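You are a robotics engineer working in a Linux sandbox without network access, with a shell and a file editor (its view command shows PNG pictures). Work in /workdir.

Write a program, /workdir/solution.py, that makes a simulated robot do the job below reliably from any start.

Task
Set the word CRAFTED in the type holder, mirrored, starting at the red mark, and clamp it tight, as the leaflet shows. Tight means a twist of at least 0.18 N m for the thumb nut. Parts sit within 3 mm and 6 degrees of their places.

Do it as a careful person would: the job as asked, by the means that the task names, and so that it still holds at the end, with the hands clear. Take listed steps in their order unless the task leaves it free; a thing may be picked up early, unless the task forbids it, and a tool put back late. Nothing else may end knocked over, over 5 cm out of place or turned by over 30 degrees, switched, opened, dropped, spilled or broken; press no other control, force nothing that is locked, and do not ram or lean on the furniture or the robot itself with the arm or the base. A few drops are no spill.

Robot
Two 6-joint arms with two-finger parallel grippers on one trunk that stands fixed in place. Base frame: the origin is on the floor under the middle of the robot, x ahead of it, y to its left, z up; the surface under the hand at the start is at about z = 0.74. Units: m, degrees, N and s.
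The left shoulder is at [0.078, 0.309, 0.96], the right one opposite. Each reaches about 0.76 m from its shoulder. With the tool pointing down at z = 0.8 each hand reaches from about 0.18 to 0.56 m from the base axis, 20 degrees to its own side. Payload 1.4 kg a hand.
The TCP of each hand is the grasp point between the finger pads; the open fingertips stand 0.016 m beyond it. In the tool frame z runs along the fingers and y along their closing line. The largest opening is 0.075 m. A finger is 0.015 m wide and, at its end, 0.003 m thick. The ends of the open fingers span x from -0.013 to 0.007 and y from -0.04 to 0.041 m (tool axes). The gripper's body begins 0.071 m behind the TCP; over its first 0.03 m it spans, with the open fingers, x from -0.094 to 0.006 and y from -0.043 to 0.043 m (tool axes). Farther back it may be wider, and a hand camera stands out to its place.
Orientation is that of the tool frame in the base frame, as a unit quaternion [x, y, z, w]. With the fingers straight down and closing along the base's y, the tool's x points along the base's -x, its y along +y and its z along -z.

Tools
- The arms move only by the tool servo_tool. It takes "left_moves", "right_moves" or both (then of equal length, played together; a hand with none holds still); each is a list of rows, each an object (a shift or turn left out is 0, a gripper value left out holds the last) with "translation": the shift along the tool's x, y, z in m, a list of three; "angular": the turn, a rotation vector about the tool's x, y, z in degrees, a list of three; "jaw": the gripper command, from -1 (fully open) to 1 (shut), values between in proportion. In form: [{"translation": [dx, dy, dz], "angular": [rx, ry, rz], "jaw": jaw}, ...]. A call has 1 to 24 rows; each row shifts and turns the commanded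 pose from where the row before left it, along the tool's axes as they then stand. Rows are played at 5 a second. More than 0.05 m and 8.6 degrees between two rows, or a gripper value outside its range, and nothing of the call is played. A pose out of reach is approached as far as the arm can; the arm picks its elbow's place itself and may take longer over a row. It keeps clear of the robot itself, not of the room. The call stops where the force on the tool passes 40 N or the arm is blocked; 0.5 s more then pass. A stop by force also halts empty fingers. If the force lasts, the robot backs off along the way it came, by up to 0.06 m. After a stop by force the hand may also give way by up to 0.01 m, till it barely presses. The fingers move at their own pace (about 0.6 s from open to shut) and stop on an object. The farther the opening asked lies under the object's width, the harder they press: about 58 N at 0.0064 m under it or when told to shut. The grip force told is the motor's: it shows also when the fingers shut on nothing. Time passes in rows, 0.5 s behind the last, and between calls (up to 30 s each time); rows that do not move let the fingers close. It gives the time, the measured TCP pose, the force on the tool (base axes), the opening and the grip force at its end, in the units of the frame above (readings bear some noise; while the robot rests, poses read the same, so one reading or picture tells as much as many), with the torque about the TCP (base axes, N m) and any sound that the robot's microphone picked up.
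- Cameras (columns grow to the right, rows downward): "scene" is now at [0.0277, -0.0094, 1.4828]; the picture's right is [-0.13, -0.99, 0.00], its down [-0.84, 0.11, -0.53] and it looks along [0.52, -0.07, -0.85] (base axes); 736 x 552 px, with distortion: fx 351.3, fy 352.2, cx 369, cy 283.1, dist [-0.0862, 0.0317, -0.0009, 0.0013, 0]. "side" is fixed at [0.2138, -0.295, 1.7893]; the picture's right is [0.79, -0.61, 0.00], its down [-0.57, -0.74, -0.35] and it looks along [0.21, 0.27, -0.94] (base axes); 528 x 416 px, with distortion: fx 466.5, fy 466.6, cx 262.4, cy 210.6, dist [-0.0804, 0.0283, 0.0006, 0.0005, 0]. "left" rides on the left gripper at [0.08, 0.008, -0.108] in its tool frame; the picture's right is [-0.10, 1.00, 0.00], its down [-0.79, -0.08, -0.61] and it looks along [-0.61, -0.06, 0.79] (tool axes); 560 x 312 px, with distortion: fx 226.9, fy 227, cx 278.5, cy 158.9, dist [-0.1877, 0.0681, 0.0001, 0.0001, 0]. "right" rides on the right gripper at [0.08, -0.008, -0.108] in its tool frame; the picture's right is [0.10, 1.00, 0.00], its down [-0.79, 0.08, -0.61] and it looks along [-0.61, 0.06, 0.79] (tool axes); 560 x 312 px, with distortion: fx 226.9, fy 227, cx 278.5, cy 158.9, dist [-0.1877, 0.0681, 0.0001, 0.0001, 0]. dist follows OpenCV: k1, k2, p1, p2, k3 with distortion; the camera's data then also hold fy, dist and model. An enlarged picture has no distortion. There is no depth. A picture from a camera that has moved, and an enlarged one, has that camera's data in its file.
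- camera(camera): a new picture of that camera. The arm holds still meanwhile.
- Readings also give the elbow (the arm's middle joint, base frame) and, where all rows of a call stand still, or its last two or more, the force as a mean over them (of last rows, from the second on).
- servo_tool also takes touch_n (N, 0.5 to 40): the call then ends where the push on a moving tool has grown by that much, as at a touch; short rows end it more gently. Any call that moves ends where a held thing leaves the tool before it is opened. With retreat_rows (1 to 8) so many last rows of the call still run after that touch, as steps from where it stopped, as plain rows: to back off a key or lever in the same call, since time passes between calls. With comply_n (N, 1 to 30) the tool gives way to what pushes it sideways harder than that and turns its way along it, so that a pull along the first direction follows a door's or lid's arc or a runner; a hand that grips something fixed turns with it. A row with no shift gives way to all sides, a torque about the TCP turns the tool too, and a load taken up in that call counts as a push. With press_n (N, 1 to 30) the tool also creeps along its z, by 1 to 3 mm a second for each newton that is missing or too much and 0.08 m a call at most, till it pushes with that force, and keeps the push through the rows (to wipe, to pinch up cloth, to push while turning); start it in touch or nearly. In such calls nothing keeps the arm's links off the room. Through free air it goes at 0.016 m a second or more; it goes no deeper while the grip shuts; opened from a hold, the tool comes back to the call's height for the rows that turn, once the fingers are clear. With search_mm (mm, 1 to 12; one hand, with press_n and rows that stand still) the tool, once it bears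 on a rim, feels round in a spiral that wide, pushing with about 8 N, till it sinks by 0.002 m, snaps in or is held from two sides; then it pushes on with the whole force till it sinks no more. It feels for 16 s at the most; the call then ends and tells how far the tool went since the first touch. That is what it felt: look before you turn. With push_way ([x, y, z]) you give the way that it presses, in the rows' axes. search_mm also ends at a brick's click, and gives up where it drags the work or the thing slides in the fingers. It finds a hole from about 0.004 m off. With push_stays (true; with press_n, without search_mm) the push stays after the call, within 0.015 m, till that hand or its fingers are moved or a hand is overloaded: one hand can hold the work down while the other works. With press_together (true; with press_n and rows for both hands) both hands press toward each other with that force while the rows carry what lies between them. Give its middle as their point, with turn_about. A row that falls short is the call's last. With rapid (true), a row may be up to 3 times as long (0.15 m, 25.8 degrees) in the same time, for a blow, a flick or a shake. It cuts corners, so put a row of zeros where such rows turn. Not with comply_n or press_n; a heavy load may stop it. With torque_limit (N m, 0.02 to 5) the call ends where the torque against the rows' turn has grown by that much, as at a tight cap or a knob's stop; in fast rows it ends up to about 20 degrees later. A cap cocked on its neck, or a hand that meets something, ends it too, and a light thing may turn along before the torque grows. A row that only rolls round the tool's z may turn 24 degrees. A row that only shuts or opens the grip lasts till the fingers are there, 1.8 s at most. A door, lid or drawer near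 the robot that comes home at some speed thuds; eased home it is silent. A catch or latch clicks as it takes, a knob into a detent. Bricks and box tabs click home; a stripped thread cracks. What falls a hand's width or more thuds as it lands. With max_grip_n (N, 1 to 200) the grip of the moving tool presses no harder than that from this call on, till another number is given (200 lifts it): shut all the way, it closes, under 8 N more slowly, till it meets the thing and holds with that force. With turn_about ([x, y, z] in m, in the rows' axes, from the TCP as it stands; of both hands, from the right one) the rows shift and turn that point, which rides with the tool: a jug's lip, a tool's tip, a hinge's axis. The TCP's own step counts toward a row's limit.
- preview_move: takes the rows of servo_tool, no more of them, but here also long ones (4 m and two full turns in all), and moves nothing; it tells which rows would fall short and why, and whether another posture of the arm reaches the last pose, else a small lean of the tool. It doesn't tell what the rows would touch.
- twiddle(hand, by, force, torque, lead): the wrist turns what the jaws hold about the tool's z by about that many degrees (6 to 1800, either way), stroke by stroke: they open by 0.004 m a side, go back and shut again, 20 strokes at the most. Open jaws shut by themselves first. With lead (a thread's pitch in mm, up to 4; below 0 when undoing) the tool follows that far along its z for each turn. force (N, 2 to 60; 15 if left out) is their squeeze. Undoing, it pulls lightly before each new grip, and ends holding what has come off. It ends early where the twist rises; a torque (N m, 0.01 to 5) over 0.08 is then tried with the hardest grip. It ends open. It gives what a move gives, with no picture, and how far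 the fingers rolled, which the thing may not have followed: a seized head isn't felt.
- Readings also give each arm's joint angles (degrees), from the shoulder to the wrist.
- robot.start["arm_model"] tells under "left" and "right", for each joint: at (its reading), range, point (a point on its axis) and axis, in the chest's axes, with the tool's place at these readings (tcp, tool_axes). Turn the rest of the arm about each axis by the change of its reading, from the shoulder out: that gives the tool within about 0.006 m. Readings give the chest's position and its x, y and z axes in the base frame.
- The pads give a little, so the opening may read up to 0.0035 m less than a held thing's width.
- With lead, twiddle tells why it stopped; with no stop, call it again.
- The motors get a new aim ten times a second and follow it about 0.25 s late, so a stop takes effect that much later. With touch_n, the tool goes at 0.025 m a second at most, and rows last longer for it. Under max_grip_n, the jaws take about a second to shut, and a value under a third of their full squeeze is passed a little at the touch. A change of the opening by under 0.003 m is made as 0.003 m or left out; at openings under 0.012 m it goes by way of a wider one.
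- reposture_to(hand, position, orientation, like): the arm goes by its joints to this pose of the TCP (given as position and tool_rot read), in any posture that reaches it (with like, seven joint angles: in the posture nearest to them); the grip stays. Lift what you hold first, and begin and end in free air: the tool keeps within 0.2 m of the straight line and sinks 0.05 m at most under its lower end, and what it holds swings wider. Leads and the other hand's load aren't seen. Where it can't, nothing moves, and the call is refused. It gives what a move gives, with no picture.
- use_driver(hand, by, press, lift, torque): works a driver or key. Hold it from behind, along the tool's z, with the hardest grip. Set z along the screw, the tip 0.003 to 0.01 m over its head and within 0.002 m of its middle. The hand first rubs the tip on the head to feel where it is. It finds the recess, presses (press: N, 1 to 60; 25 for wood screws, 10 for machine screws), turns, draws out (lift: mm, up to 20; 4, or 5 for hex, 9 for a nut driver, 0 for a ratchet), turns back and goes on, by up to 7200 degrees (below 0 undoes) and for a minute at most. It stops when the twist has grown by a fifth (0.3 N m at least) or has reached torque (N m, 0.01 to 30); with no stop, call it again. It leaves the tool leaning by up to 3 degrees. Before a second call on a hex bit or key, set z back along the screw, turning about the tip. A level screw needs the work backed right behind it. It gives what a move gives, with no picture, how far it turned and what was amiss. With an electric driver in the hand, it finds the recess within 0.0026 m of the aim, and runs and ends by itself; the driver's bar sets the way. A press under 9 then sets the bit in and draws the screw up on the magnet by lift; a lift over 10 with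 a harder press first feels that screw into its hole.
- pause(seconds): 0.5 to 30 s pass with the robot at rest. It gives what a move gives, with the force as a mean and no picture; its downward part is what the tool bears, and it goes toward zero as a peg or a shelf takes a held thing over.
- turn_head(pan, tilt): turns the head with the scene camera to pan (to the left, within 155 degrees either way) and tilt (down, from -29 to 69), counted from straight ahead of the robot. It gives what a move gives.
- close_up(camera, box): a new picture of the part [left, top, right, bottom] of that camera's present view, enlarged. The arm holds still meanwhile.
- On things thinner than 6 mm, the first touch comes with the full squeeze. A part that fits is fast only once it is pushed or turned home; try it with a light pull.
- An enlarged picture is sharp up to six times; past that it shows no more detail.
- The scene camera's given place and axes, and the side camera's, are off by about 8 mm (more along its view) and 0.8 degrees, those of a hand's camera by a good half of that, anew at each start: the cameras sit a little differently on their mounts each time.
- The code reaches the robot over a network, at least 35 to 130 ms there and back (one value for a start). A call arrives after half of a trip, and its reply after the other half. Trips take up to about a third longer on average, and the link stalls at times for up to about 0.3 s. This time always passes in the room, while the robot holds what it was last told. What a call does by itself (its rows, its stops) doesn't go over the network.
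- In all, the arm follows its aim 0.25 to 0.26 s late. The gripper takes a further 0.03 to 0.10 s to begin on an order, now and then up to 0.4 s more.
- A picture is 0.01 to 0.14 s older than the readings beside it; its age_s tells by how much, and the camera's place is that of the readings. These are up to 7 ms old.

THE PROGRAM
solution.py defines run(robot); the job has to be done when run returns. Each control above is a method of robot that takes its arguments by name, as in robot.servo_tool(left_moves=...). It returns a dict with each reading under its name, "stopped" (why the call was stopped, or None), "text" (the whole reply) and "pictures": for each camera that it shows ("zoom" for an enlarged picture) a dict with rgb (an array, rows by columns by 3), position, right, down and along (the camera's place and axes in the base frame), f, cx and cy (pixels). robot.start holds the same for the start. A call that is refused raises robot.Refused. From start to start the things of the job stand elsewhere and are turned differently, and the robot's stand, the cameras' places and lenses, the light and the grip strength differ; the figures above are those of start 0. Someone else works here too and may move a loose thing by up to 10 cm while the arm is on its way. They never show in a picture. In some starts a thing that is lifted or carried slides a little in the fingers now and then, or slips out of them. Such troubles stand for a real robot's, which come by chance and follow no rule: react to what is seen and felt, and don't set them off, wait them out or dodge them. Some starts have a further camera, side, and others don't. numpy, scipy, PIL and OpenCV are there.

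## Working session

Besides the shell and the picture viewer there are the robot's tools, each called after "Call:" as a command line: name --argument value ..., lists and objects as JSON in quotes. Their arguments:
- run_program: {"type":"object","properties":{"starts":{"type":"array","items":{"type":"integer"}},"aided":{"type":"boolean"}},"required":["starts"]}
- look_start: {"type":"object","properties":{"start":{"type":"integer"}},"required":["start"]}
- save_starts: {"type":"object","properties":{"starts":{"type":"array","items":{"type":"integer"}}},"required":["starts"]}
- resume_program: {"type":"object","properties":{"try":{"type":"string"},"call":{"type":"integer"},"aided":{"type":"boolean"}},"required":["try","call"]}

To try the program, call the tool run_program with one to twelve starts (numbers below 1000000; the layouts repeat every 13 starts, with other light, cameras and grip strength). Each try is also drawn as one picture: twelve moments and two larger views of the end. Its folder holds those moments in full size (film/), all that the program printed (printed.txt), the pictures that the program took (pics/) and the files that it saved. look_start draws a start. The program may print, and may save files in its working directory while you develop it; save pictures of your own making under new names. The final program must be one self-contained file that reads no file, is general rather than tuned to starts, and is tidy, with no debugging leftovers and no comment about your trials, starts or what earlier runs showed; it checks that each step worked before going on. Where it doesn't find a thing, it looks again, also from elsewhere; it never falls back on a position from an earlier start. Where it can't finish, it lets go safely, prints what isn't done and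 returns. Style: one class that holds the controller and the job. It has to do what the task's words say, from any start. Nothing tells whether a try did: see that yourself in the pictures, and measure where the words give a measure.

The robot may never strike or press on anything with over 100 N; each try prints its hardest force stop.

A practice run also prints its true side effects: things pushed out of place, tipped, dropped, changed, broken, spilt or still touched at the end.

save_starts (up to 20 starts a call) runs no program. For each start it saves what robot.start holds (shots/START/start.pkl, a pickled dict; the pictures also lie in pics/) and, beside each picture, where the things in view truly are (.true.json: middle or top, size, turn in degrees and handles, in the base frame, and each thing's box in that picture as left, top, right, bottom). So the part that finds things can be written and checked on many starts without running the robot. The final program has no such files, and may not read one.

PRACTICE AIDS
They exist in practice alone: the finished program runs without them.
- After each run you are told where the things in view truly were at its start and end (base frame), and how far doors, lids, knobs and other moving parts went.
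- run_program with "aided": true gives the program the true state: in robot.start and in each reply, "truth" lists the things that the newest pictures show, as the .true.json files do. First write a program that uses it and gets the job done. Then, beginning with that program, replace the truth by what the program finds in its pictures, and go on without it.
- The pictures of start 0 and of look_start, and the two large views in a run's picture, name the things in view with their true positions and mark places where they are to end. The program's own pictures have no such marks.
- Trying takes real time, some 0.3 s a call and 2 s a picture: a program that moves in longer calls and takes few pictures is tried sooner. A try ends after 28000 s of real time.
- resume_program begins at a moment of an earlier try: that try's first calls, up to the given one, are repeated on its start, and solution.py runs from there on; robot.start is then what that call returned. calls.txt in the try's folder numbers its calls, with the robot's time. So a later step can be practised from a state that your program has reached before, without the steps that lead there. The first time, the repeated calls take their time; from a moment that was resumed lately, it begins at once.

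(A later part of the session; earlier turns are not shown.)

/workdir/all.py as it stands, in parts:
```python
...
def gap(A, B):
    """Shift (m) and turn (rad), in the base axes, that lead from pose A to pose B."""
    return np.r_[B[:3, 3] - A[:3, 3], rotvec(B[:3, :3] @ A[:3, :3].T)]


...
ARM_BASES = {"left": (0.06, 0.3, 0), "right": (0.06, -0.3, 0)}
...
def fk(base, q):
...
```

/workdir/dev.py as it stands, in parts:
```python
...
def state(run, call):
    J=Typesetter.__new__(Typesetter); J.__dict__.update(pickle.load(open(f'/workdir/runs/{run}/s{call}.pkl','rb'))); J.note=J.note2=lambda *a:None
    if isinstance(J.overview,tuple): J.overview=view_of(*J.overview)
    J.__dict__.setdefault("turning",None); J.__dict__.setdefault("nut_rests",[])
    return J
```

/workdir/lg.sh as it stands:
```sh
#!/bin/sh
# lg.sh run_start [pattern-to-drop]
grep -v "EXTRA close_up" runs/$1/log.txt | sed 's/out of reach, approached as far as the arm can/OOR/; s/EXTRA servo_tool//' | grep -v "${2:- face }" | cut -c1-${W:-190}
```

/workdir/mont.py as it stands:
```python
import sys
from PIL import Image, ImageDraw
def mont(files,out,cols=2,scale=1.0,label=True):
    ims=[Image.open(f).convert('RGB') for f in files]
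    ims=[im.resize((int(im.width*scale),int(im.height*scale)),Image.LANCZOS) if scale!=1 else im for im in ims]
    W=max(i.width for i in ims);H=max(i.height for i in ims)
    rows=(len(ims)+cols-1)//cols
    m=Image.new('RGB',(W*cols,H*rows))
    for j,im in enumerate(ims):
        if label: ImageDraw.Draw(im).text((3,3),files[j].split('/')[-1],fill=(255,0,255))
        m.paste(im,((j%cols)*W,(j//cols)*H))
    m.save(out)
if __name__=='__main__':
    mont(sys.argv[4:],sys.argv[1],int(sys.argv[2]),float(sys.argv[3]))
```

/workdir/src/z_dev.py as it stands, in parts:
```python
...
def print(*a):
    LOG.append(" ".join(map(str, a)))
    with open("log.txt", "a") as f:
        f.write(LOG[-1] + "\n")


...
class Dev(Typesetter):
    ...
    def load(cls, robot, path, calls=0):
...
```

```bash
cd /workdir && W=200 ./lg.sh 033_start32 | tail -16; python3 mont.py /tmp/m.png 3 0.8 runs/033_start32/v0557_survey.jpg runs/033_start32/v0632_look_spacer.jpg runs/033_start32/v0642_look_spacer.jpg runs/033_start32/v0655_look_spacer.jpg runs/033_start31/v0342_look_brass.jpg runs/033_start31/v0346_look_brass.jpg
```

```text
Looking again, as the spacer isn't where it was.
[669 t1520] row spacer 0.38 -2.5 -0.9
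[669 t1520] survey 7 [('spacer', 'f', 0.59)]
Looking again, as no hand can get at the spacer.
[676 t1544] row spacer 0.4 -2.3 -1.0
[676 t1544] survey 7 [('spacer', 's', 0.62)]
[679 t1553] advance spacer upright right direct [30.0, 60.0, 62.0, 38.0, -13.0, 31.0]
[682 t1568] look r spacer FAIL 0.72 24 item [0. 0. 0. 0. 0. 0.] tool [0. 0. 0. 0. 0. 0.]
Looking again, as the spacer isn't where it was.
[686 t1574] row spacer 0.41 -2.4 -1.0
[686 t1574] survey 7 [('spacer', 'u', 0.64)]
[689 t1583] advance spacer head right (array([0.38, 0.04]), -135) [26.0, 64.0, 51.0, 56.0, 18.0, -59.0]
[699 t1622] look r spacer FAIL 0.99 2 item [0. 0. 0. 0. 0. 0.] tool [0. 0. 0. 0. 0. 0.]
Looking again, as the spacer isn't between the fingers.
Not done: set the spacer, put the plate on, put a nut on, put a nut on, tighten a nut, tighten a nut, tighten a nut
[702 t1628] end c(51,1,25) r(36,1,25) a(20,1,25) f(5,1,25) t(-8,1,25) e(-22,1,25) d(-50,1,25)
```

View /tmp/m.png

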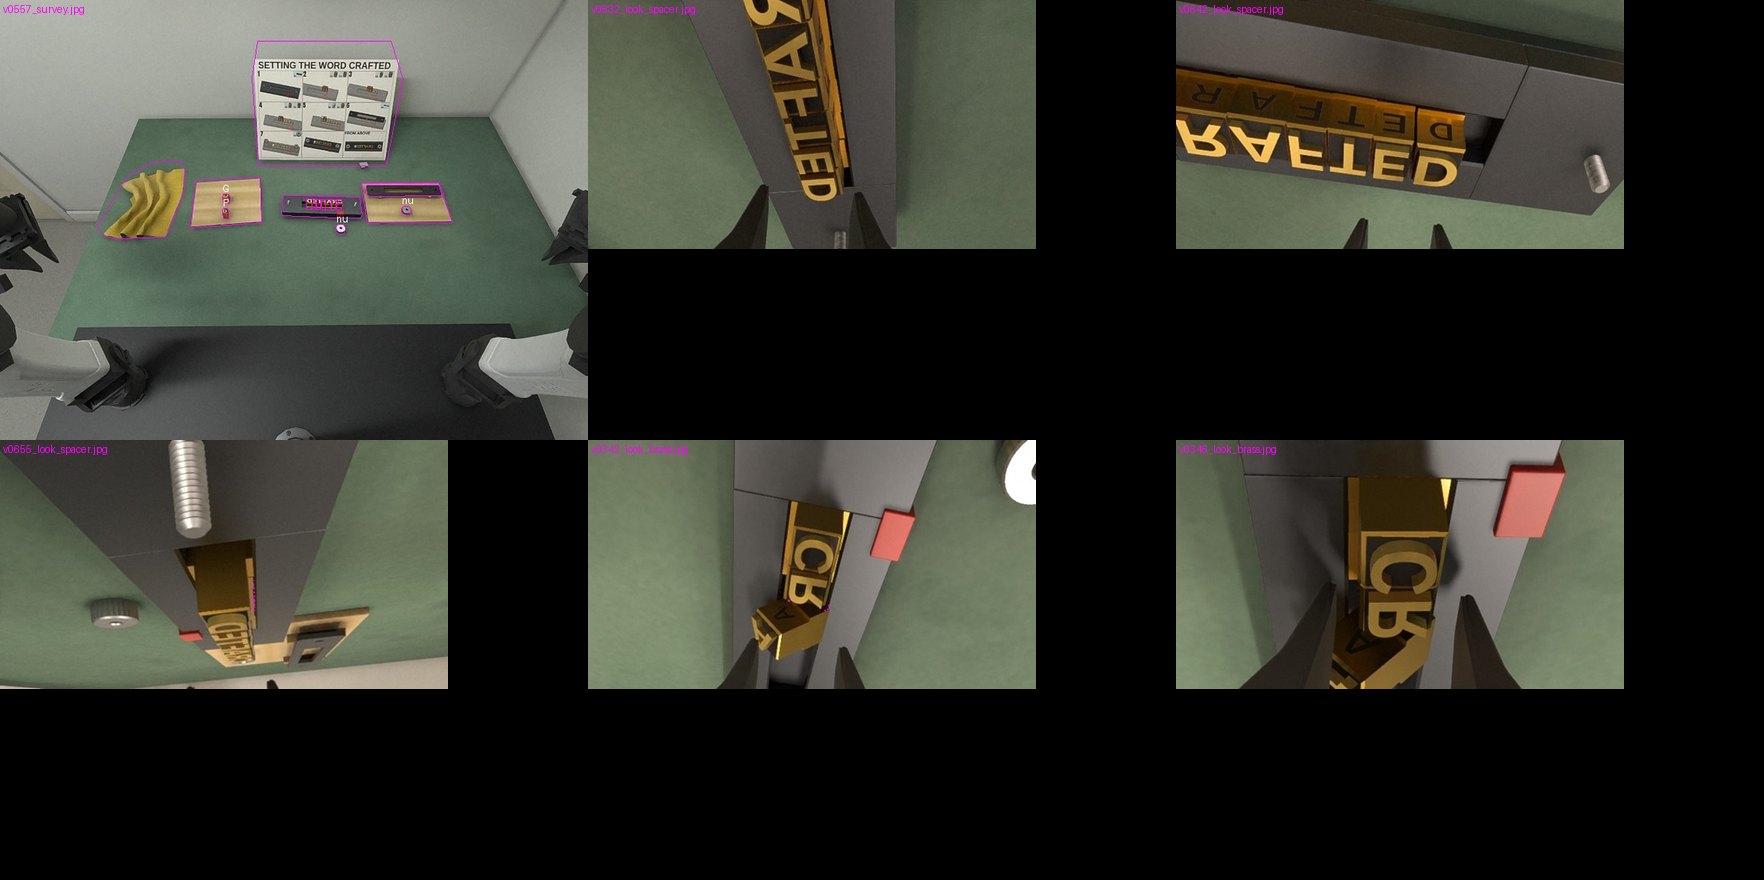

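```bash
cd /workdir && for s in 30 34 35; do echo == $s; W=170 ./lg.sh 033_start$s | grep -B9 "fingers don't get\|was blocked;.*\.$\|row 1 (right hand).*\.$" | grep -v "^--" | grep -v " plate 0\| row [A-Z] " | cut -c1-150; done | head -80
```

```text
== 30
[331 t655] survey 10 [('brass', 's', 0.68)]
[331 t655] advance T upright left (array([ 0.35, -0.12]), 120) [-24.0, 60.0, 59.0, 45.0, 2.0, -1.0]
[336 t669] take T [ 1.3 -0.6 -0.5]
[337 t672] opening 0.0188 0.016 0.016
[342 t682] take T [-0.8  0.   0. ]
[359 t706] survey 10 [('brass', 's', 0.68)]
[359 t706] advance T upright right direct [32.0, 29.0, 118.0, 31.0, -14.0, 92.0]
[364 t719] take T [-1.4 -0.7 -1. ]
[369 t726] STOP servo_tool stopped in row 1 (right hand): the held thing left the tool; the commanded pose is now the measured one
Looking again, as the right arm stopped in row 1 (right hand): the held thing left the tool; the commanded pose is now the measured one.
[416 t860]  {'the right forearm leant on something, up to 4 N': ''}
[418 t864] take brass [-1.8 -0.6 10.5]
[419 t868]  {'the right forearm leant on something, up to 16 N': ''}
[420 t872]  {'the right forearm leant on something, up to 17 N': ''}
[421 t875]  {'the right forearm leant on something, up to 16 N': ''}
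[422 t879]  {'the right forearm leant on something, up to 18 N': ''}
[423 t883]  {'the right forearm leant on something, up to 19 N': ''}
[424 t887]  {'the right forearm leant on something, up to 18 N': ''}
[425 t887] take brass [-1.1 -0.7 11.4]
Looking again, as the fingers don't get to the brass.
== 34
[126 t278] take brass [0.3 0.4 0.8]
[142 t307] survey 13 [('nut', 'u', 0.54), ('brass', 's', 0.71)]
[145 t318] advance brass side right (array([0.38, 0.04]), 46) [28.0, 70.0, 63.0, 63.0, 39.0, 67.0]
[152 t342] take brass [ 1.9 -1.1  1.8]
[159 t364] take brass [0.2 1.6 3.8]
[166 t387] take brass [-0.2 -0.4  4.3]
[173 t410] take brass [-0.3 -1.   5. ]
[180 t434] take brass [-0.4 -0.2  6.9]
[187 t456] take brass [-0.6 -0.1  8.2]
Looking again, as the fingers don't get to the brass.
[268 t650] survey 13 [('nut', 'u', 0.54), ('brass', 's', 0.72)]
[271 t662] advance brass side right (array([0.35, 0.04]), -45) [46.0, 40.0, 114.0, 10.0, -47.0, 62.0]
[277 t682] take brass [ 2.3 -0.8  0.8]
[280 t690] take brass [-3.4  0.3 -1. ]
[282 t694] take brass [ 3.4 -0.6  0.2]
[284 t699] take brass [-3.2 -0.1  0.3]
[286 t703] look r brass ok 0.55 249 item [ -0.3  -0.8  -0.9  -3.1   7.  -12.8] tool [ 1.4  3.2  3.3  0.4 -0.7  1.3]
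[286 t703] take brass [-1.9 -1.3  0.4]
[293 t726] take brass [-1.2  3.1  2.7]
Looking again, as the fingers don't get to the brass.
[791 t1877] take plate [-2.5  0.4 -3.1]
[798 t1900] MOVED clamp plate [-3.  0.  0.]
[798 t1900] take plate [ 6.8 -2.1  9.7]
[804 t1919] MOVED clamp plate [-3.  0.  0.]
[804 t1919] take plate [ 0.8  1.  -1.9]
[811 t1942] take plate [ 0.5  0.6 -2.2]
[814 t1950] take plate [ 1.9 -1.1  0.1]
[821 t1972] MOVED clamp plate [-2.  0.  0.]
[821 t1972] take plate [-2.2  1.1 -2.1]
Looking again, as the fingers don't get to the plate.
== 35
[251 t514] survey 11 []
[251 t514] advance F upright left direct [-22.0, 69.0, 51.0, 22.0, 12.0, -12.0]
[261 t545] take F [-0.3  0.8 -0.1]
[275 t582] line_up F [-0.6  0.2 13.6 -0.2  0.   0. ]
[276 t585] lowered 0.0104
[281 t597] line_up F [ 1.2  1.4 16.5  0.3 -0.2  0. ]
[285 t608] line_up F [-0.8 -0.9 13.8 -0.2  0.1 -0.1]
[286 t612] STOP servo_tool stopped in row 8 (left hand): the arm was blocked; the commanded pose is now the measured one
Looking again, as the left arm stopped in row 8 (left hand): the arm was blocked; the commanded pose is now the measured one.
[515 t1144] take brass [-2.8  0.4 -0.8]
[517 t1149] take brass [-0.5  6.4  0.8]
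[519 t1153] look l brass ok 0.57 315 item [-0.7 -1.  -1.   2.7 -0.9 -0.9] tool [ 2.6  2.8  3.1 -0.3 -0.   0.2]
[519 t1153] take brass [2.8 3.1 2.1]
[526 t1176] look l brass ok 0.57 301 item [-0.   0.4 -0.9  3.1  0.8 -0.1] tool [ 0.3 -1.   2.  -0.4 -0.1 -0. ]
[526 t1176] take brass [-0.5 -1.1  2.4]
[533 t1199] MOVED brass letter d [  3. -13.   0.]
[533 t1199] look l brass ok 0.57 288 item [ 1.3 -1.9 -0.3  0.5 -0.2  2. ] tool [-3.   4.2 -0.2  0.2  0.2 -0.2]
[533 t1199] take brass [-2.5  3.8  1.6]
Looking again, as the fingers don't get to the brass.
```

```bash
cd /workdir && W=170 ./lg.sh 033_start30 | awk -F'[][ ]' '$2>=395 && $2<=460' | grep -v leant | cut -c1-160; grep -l "leant" runs/0[23]*/log.txt; grep -h "leant" runs/0[23]*/log.txt | sed 's/.*{//' | cut -c1-60 | sed 's/up to.*//' | sort | uniq -c; ls runs/033_start30/v04[0-3]* | xargs -n1 basename | tr '\n' ' '; ls runs/033_start34/v01[4-9]* runs/033_start34/v02[6-9]* | xargs -n1 basename | tr '\n' ' '
```

```text
[397 t800] take brass [-2.2  0.1  8.5]
[404 t821] take brass [-2.4 -1.2 10.6]
[411 t843] take brass [-1.3 -0.   9.9]
[418 t864] take brass [-1.8 -0.6 10.5]
[425 t887] take brass [-1.1 -0.7 11.4]
[432 t892] survey 10 [('brass', 's', 0.83), ('brass', 's', 0.69)]
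[436 t910] advance brass side right (array([ 0.35, -0.04]), 121) [25.0, 61.0, 85.0, 71.0, 1.0, 1.0]
[446 t944] take brass [ 1.6 -0.4  3.8]
[449 t952] take brass [-0.9 -0.2 -2. ]
[455 t970] take brass [ 0.5 -0.2 -1.9]
[457 t974] take brass [ 0.3 -0.2 -0.1]
runs/025_start7/log.txt
runs/033_start30/log.txt
      1 'right hand out of reach, approached as far as the arm can':
      8 'the right forearm leant on something, 
v0404_look_brass.jpg v0411_look_brass.jpg v0418_look_brass.jpg v0425_look_brass.jpg v0432_survey.jpg v0439_look_brass.jpg v0142_survey.jpg v0150_look_brass.jpg v0152_look_brass.jpg v0159_look_brass.jpg v0166_look_brass.jpg v0173_look_brass.jpg v0180_look_brass.jpg v0187_look_brass.jpg v0191_survey.jpg v0268_survey.jpg v0274_look_brass.jpg v0277_look_brass.jpg v0280_look_brass.jpg v0282_look_brass.jpg v0284_look_brass.jpg v0286_look_brass.jpg v0293_look_brass.jpg v0297_survey.jpg 
```

```bash
cd /workdir && W=170 ./lg.sh 033_start30 | awk -F'[][ ]' '$2>=370 && $2<=397' | cut -c1-160; grep -B4 "leant" runs/025_start7/log.txt | cut -c1-330 | tail -6; python3 mont.py /tmp/m.png 3 0.9 runs/033_start30/v0404_look_brass.jpg runs/033_start34/v0152_look_brass.jpg runs/033_start34/v0187_look_brass.jpg runs/033_start34/v0280_look_brass.jpg runs/033_start34/v0286_look_brass.jpg runs/033_start35/v0526_look_brass.jpg
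```

```text
[378 t736] survey 10 [('brass', 's', 0.68), ('brass', 's', 0.82)]
[381 t747] advance brass side right (array([ 0.35, -0.04]), 122) [24.0, 61.0, 86.0, 71.0, 1.0, 1.0]
[390 t778] take brass [1.3 0.4 3. ]
[397 t800] take brass [-2.2  0.1  8.5]
[285 t537] EXTRA close_up {'5.45 times; it has an f, cx and cy of its own': ''}
[285 t537] survey 10 [('brass', 'f', 0.8)]
[287 t542] EXTRA close_up {'2.01 times; it has an f, cx and cy of its own': ''}
[287 t542] advance brass front right [0.32 0.11] [41.0, 67.0, 68.0, 46.0, 42.0, 88.0]
[288 t553] EXTRA servo_tool {'right hand out of reach, approached as far as the arm can': 'row 18 (row 18: the arm would meet the other arm; short by 0.011 m and 1.0 degrees)', 'the left forearm leant on something, up to 4 N': ''}
```

View /tmp/m.png

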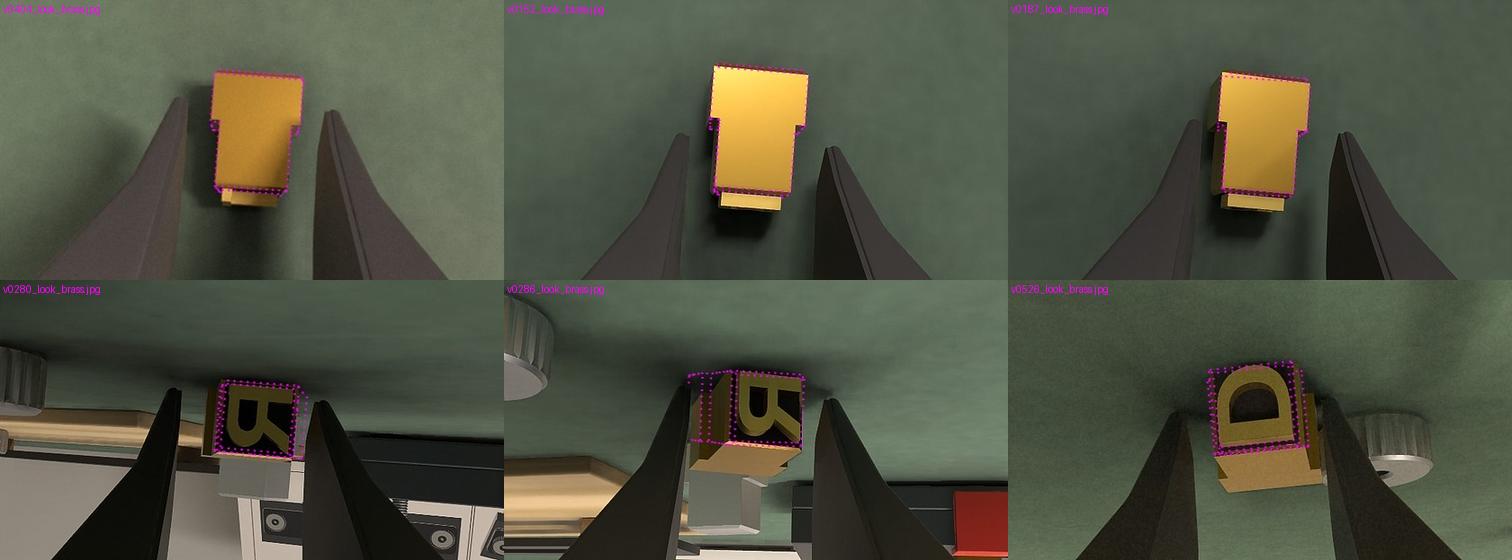

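```bash
cd /workdir && cat > /tmp/mv.py <<'EOF'
import sys; sys.path.insert(0,'/workdir')
from dev import *
def moves(run):
    f=open(f'/workdir/runs/{run}/moves.pkl','rb'); out=[]
    while True:
        try: out.append(pickle.load(f))
        except EOFError: return out
if __name__=='__main__':
    np.set_printoptions(precision=1)
    run=sys.argv[1]; q=np.array(eval(sys.argv[2]))
    for i,m in enumerate(moves(run)):
        if m['by']=='settle' and np.abs(m['path'][-1]-q).max()<9:
            base=np.add(ARM_BASES[m['arm']],[0,0,0.96])
            print(i,m['arm'][0],m['path'][-1],m['read']-m['path'][-1],gap(fk(base,m['path'][-1]),fk(base,m['read']))[:3]*1e3,m['lag'],(fk(base,m['read'])[:3,3]*1e3).round())
EOF
python3 /tmp/mv.py 033_start30 "[24,61,86,71,1,1]" | awk 'NR%3==1' | cut -c1-170| head -22; echo; python3 /tmp/mv.py 033_start34 "[28,70,63,63,39,67]" | awk 'NR%5==1' | cut -c1-170 | head -9; grep "^ *41[6-9]\|^ *42[0-1]" runs/033_start30/calls.txt | cut -c1-200; python3 - <<'EOF'
from dev import *
J=state('033_start30',378); print([(t['name'][-8:],t['centre']) for t in J.truth if t['centre'][1]<0 and t['centre'][0]<0.56])
J=state('033_start34',142); print([(t['name'][-8:],t['centre']) for t in J.truth if t['centre'][1]<0.1 and t['centre'][0]<0.56])
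EOF
```

```text
160 r [24.4 54.6 85.6 77.5  1.4  1.4] [-0.1 -0.5 -0.1 -0.1  0.1 -0.3] [1.8 0.5 1.6] [0.4 1.2 0.3 1.2 0.8 0.7] [ 293. -188.  801.]
163 r [24.7 62.5 83.6 72.9  1.1  1.2] [-0.1 -0.2  0.1  0.5  0.1 -0. ] [-1.  -0.8  2.3] [0.4 1.5 0.4 1.5 0.8 0.8] [ 289. -191.  755.]
166 r [25.2 64.3 81.6 74.6  0.2  2.3] [ 0.1 -0.8 -0.2  1.2  0.1 -0. ] [0.3 0.8 7.1] [0.4 1.6 0.4 1.9 0.8 0.8] [ 290. -188.  758.]
169 r [25.2 64.3 81.6 74.6  0.2  2.3] [-0.1 -0.6 -0.1  1.3  0.2 -0. ] [-0.5 -0.1  7. ] [0.3 2.4 0.4 2.3 0.7 0.9] [ 289. -189.  758.]
172 r [25.3 65.7 80.1 75.9 -0.3  3.2] [ 0.1 -0.8 -0.3  2.7  0.5 -0.3] [-2.9  0.3 12.3] [0.3 2.8 0.5 2.3 0.5 0.8] [ 287. -189.  762.]
175 r [25.3 65.7 80.1 75.9 -0.3  3.2] [-0.1 -0.8 -0.3  2.6  0.2 -0.2] [-1.9 -0.8 11.9] [0.3 2.8 0.7 2.3 0.3 1. ] [ 288. -190.  761.]
178 r [25.3 66.2 79.6 76.4 -0.2  3. ] [ 0.1 -0.9 -0.4  2.8  0.  -0.2] [-1.7 -0.6 13.2] [0.3 2.8 0.7 2.3 0.2 1.1] [ 288. -190.  762.]
181 r [25.3 66.2 79.6 76.4 -0.2  3. ] [-0.  -1.2  0.1  2.5  0.1  0.1] [-2.4 -1.  13.4] [0.3 2.8 0.8 2.3 0.1 1.2] [ 287. -190.  762.]
184 r [25.3 67.  78.7 77.3 -0.2  3.1] [ 0.1 -1.1 -0.2  2.9  0.1 -0.2] [-2.1 -0.5 14.8] [ 0.3  2.8  0.8  2.3 -0.   1.2] [ 288. -190.  764.]
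187 r [25.3 67.  78.7 77.3 -0.2  3.1] [ 0.  -1.1 -0.2  3.   0.3  0.2] [-2.7  0.  14.8] [ 0.4  2.8  0.8  2.3 -0.1  1.2] [ 287. -189.  764.]
190 r [25.3 68.  77.5 78.3 -0.3  3.3] [ 0.6 -1.6 -0.5  3.3 -1.1  0.3] [ 0.4 -0.2 17.7] [ 0.4  2.8  0.9  2.3 -0.2  1.2] [ 290. -190.  766.]
193 r [25.3 68.  77.5 78.3 -0.3  3.3] [ 0.4 -1.7 -0.2  3.  -0.3  0.2] [-0.5  1.1 17.5] [0.8 2.8 1.2 2.3 0.5 0.9] [ 289. -189.  766.]
201 r [24.6 54.8 85.3 77.8  1.2  1.2] [-0.3  0.9  0.3 -0.2 -0.  -0.1] [-2.5 -3.  -4.6] [0.7 1.9 0.8 1.7 0.7 0.8] [ 289. -192.  795.]
204 r [23.9 62.1 84.1 72.4  2.6 -1.1] [-0.1 -0.3  0.3  0.5  0.  -0. ] [-1.5 -1.3  2.8] [0.5 1.8 0.6 1.9 0.8 0.8] [ 289. -192.  756.]
207 r [23.9 62.1 84.1 72.4  2.6 -1.1] [-0.   0.  -0.5  0.7 -0.   0.1] [0.7 0.  2.2] [0.4 2.1 0.4 2.3 0.7 0.8] [ 291. -190.  755.]
210 r [24.6 57.7 89.5 67.   1.2  1.4] [ 0.   0.6 -0.  -0.5  0.   0.1] [-0.5 -0.1 -3.8] [0.4 1.9 0.5 2.3 0.8 0.7] [ 290. -190.  750.]
213 r [24.6 57.7 89.5 67.   1.2  1.4] [ 0.1  0.3  0.1 -0.4  0.  -0.3] [-0.4  0.  -2.3] [0.4 1.5 0.5 1.8 0.8 0.7] [ 290. -190.  751.]

69 r [28.  64.8 63.1 68.3 39.1 67.2] [ 0.1  0.3 -0.2  0.3 -0.2 -0. ] [-1.1 -0.5 -1.6] [0.4 1.6 0.3 0.9 1.  0.7] [369.  18. 802.]
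74 r [27.7 69.2 64.6 61.  39.9 65.2] [-0.  -0.2 -0.   0.7  0.  -0.1] [-1.  -0.5  2.7] [0.3 1.7 0.7 1.7 1.1 0.6] [369.  18. 765.]
79 r [27.6 68.5 66.3 58.7 40.3 64.8] [-0.  -0.4 -0.3  0.7  0.2  0.6] [1.5 1.  4.9] [0.3 2.5 0.6 2.2 0.9 0.5] [372.  19. 766.]
84 r [27.5 68.1 67.6 57.1 40.9 64.4] [-0.1 -0.6 -0.2  1.5  0.2  0.7] [-0.3 -0.2  6.7] [0.2 2.8 1.  2.3 0.8 0.1] [370.  18. 767.]
89 r [27.4 67.6 69.2 54.9 41.7 63.9] [-0.2 -1.   0.   1.6  0.3 -0. ] [ 0.1 -0.9  9.6] [0.3 2.8 0.9 2.3 0.6 0. ] [371.  17. 768.]
94 r [27.4 67.6 69.2 54.9 41.7 63.9] [-0.1 -1.3  0.4  1.1  0.3 -0. ] [-0.6 -0.2  9.3] [ 0.2  2.8  0.8  2.3  0.5 -0.1] [370.  18. 768.]
110 r [27.6 68.1 66.5 59.2 39.9 65.2] [ 0.1 -0.2 -0.3  0.3 -0.4  0.1] [1.2 0.6 1.7] [0.3 2.  0.4 1.5 0.9 0.4] [371.  17. 764.]
115 r [28.2 69.2 63.3 62.8 37.8 66.5] [ 0.1  0.4 -0.4 -0.1  0.1 -0.3] [ 0.4  1.  -1.6] [0.3 2.4 0.7 2.3 1.1 0.4] [371.  19. 761.]
416 860.5 s servo_tool
417 864.1 s servo_tool
418 864.2 s close_up
419 867.8 s servo_tool
420 871.6 s servo_tool
421 875.4 s servo_tool
[('e holder', [0.491, -0.081, 0.758]), ('letter c', [0.5, -0.131, 0.765]), ('letter r', [0.498, -0.116, 0.765]), ('letter a', [0.495, -0.1, 0.765]), ('letter f', [0.493, -0.086, 0.765]), ('letter t', [0.286, -0.198, 0.747]), ('humb nut', [0.507, -0.349, 0.751]), ('humb nut', [0.414, -0.254, 0.745]), ('te board', [0.541, -0.36, 0.747])]
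[('e holder', [0.536, 0.023, 0.758]), ('letter c', [0.533, -0.027, 0.765]), ('letter r', [0.359, 0.03, 0.748]), ('k spacer', [0.45, -0.101, 0.752]), ('humb nut', [0.504, -0.258, 0.751]), ('humb nut', [0.365, -0.126, 0.745])]
```

```bash
cd /workdir && cat > /tmp/mv2.py <<'EOF'
exec(open('/tmp/mv.py').read().split("if __name__")[0])
import collections
n=0; hits=collections.Counter()
for run in sorted(glob.glob('runs/02[67]_*')+glob.glob('runs/033_*')):
    run=run[5:]; prev=None; seen=set()
    for i,m in enumerate(moves(run)):
        if m['by']!='settle': prev=None; continue
        base=np.add(ARM_BASES[m['arm']],[0,0,0.96]); T=fk(base,m['path'][-1])
        z=gap(T,fk(base,m['read']))[2]*1e3; n+=1
        same=prev is not None and np.allclose(prev[0],m['path'][-1])
        if same and z>4 and prev[1]>4:
            key=(run,m['held'],round(np.degrees(np.arcsin(-T[2,0]))/5)*5,round(m['path'][-1][2]/10)*10,round(T[2,3],2))
            hits[key]+=1
        prev=(m['path'][-1],z)
print(n); print([(k,v) for k,v in hits.items()])
EOF
python3 /tmp/mv2.py | sed 's/np.float64//g'
```

```text
5380
[(('026_start13', None, 40, 50, (0.78)), 1), (('026_start13', None, 15, 80, (0.79)), 1), (('026_start14', None, 45, 40, (0.77)), 1), (('026_start15', None, 15, 50, (0.78)), 1), (('026_start16', None, 55, 40, (0.78)), 1), (('026_start16', None, 30, 50, (0.78)), 1), (('026_start18', None, 50, 40, (0.79)), 1), (('026_start19', None, 30, 40, (0.79)), 1), (('026_start21', None, 30, 50, (0.76)), 1), (('027_start22', None, 35, 60, (0.77)), 29), (('027_start22', None, 35, 50, (0.77)), 45), (('027_start22', None, 35, 50, (0.78)), 5), (('027_start22', None, 35, 30, (0.77)), 5), (('027_start24', None, 40, 40, (0.77)), 1), (('027_start24', 'spacer', 30, 70, (0.8)), 12), (('027_start25', None, 45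, 60, (0.77)), 1), (('027_start26', None, 45, 40, (0.77)), 1), (('027_start26', None, -45, 60, (0.77)), 5), (('027_start26', None, -40, 60, (0.76)), 5), (('027_start27', None, 55, 50, (0.79)), 1), (('027_start27', None, 30, 50, (0.77)), 2), (('027_start27', None, 25, 50, (0.82)), 1), (('027_start27', 'spacer', 25, 40, (0.8)), 1), (('027_start28', None, 15, 50, (0.78)), 1), (('027_start29', None, 55, 40, (0.82)), 1), (('027_start29', None, 30, 50, (0.78)), 1), (('027_start29', None, 45, 60, (0.79)), 1), (('027_start29', 'nut', 15, 50, (0.8)), 1), (('033_start30', None, -40, 80, (0.75)), 15), (('033_start30', None, -45, 80, (0.75)), 10), (('033_start30', 'spacer', 25, 60, (0.8)), 3), (('033_start31', None, 15, 70, (0.77)), 5), (('033_start31', None, 20, 60, (0.77)), 5), (('033_start31', None, 20, 50, (0.76)), 5), (('033_start31', None, 20, 40, (0.76)), 5), (('033_start31', None, 50, 40, (0.81)), 1), (('033_start31', None, 25, 90, (0.79)), 30), (('033_start32', None, 55, 50, (0.78)), 1), (('033_start32', None, 25, 50, (0.78)), 5), (('033_start33', None, 40, 40, (0.76)), 1), (('033_start34', None, 30, 40, (0.76)), 1), (('033_start34', None, -40, 70, (0.76)), 20), (('033_start34', None, 35, 30, (0.76)), 1), (('033_start34', None, 35, 40, (0.77)), 4)]
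```

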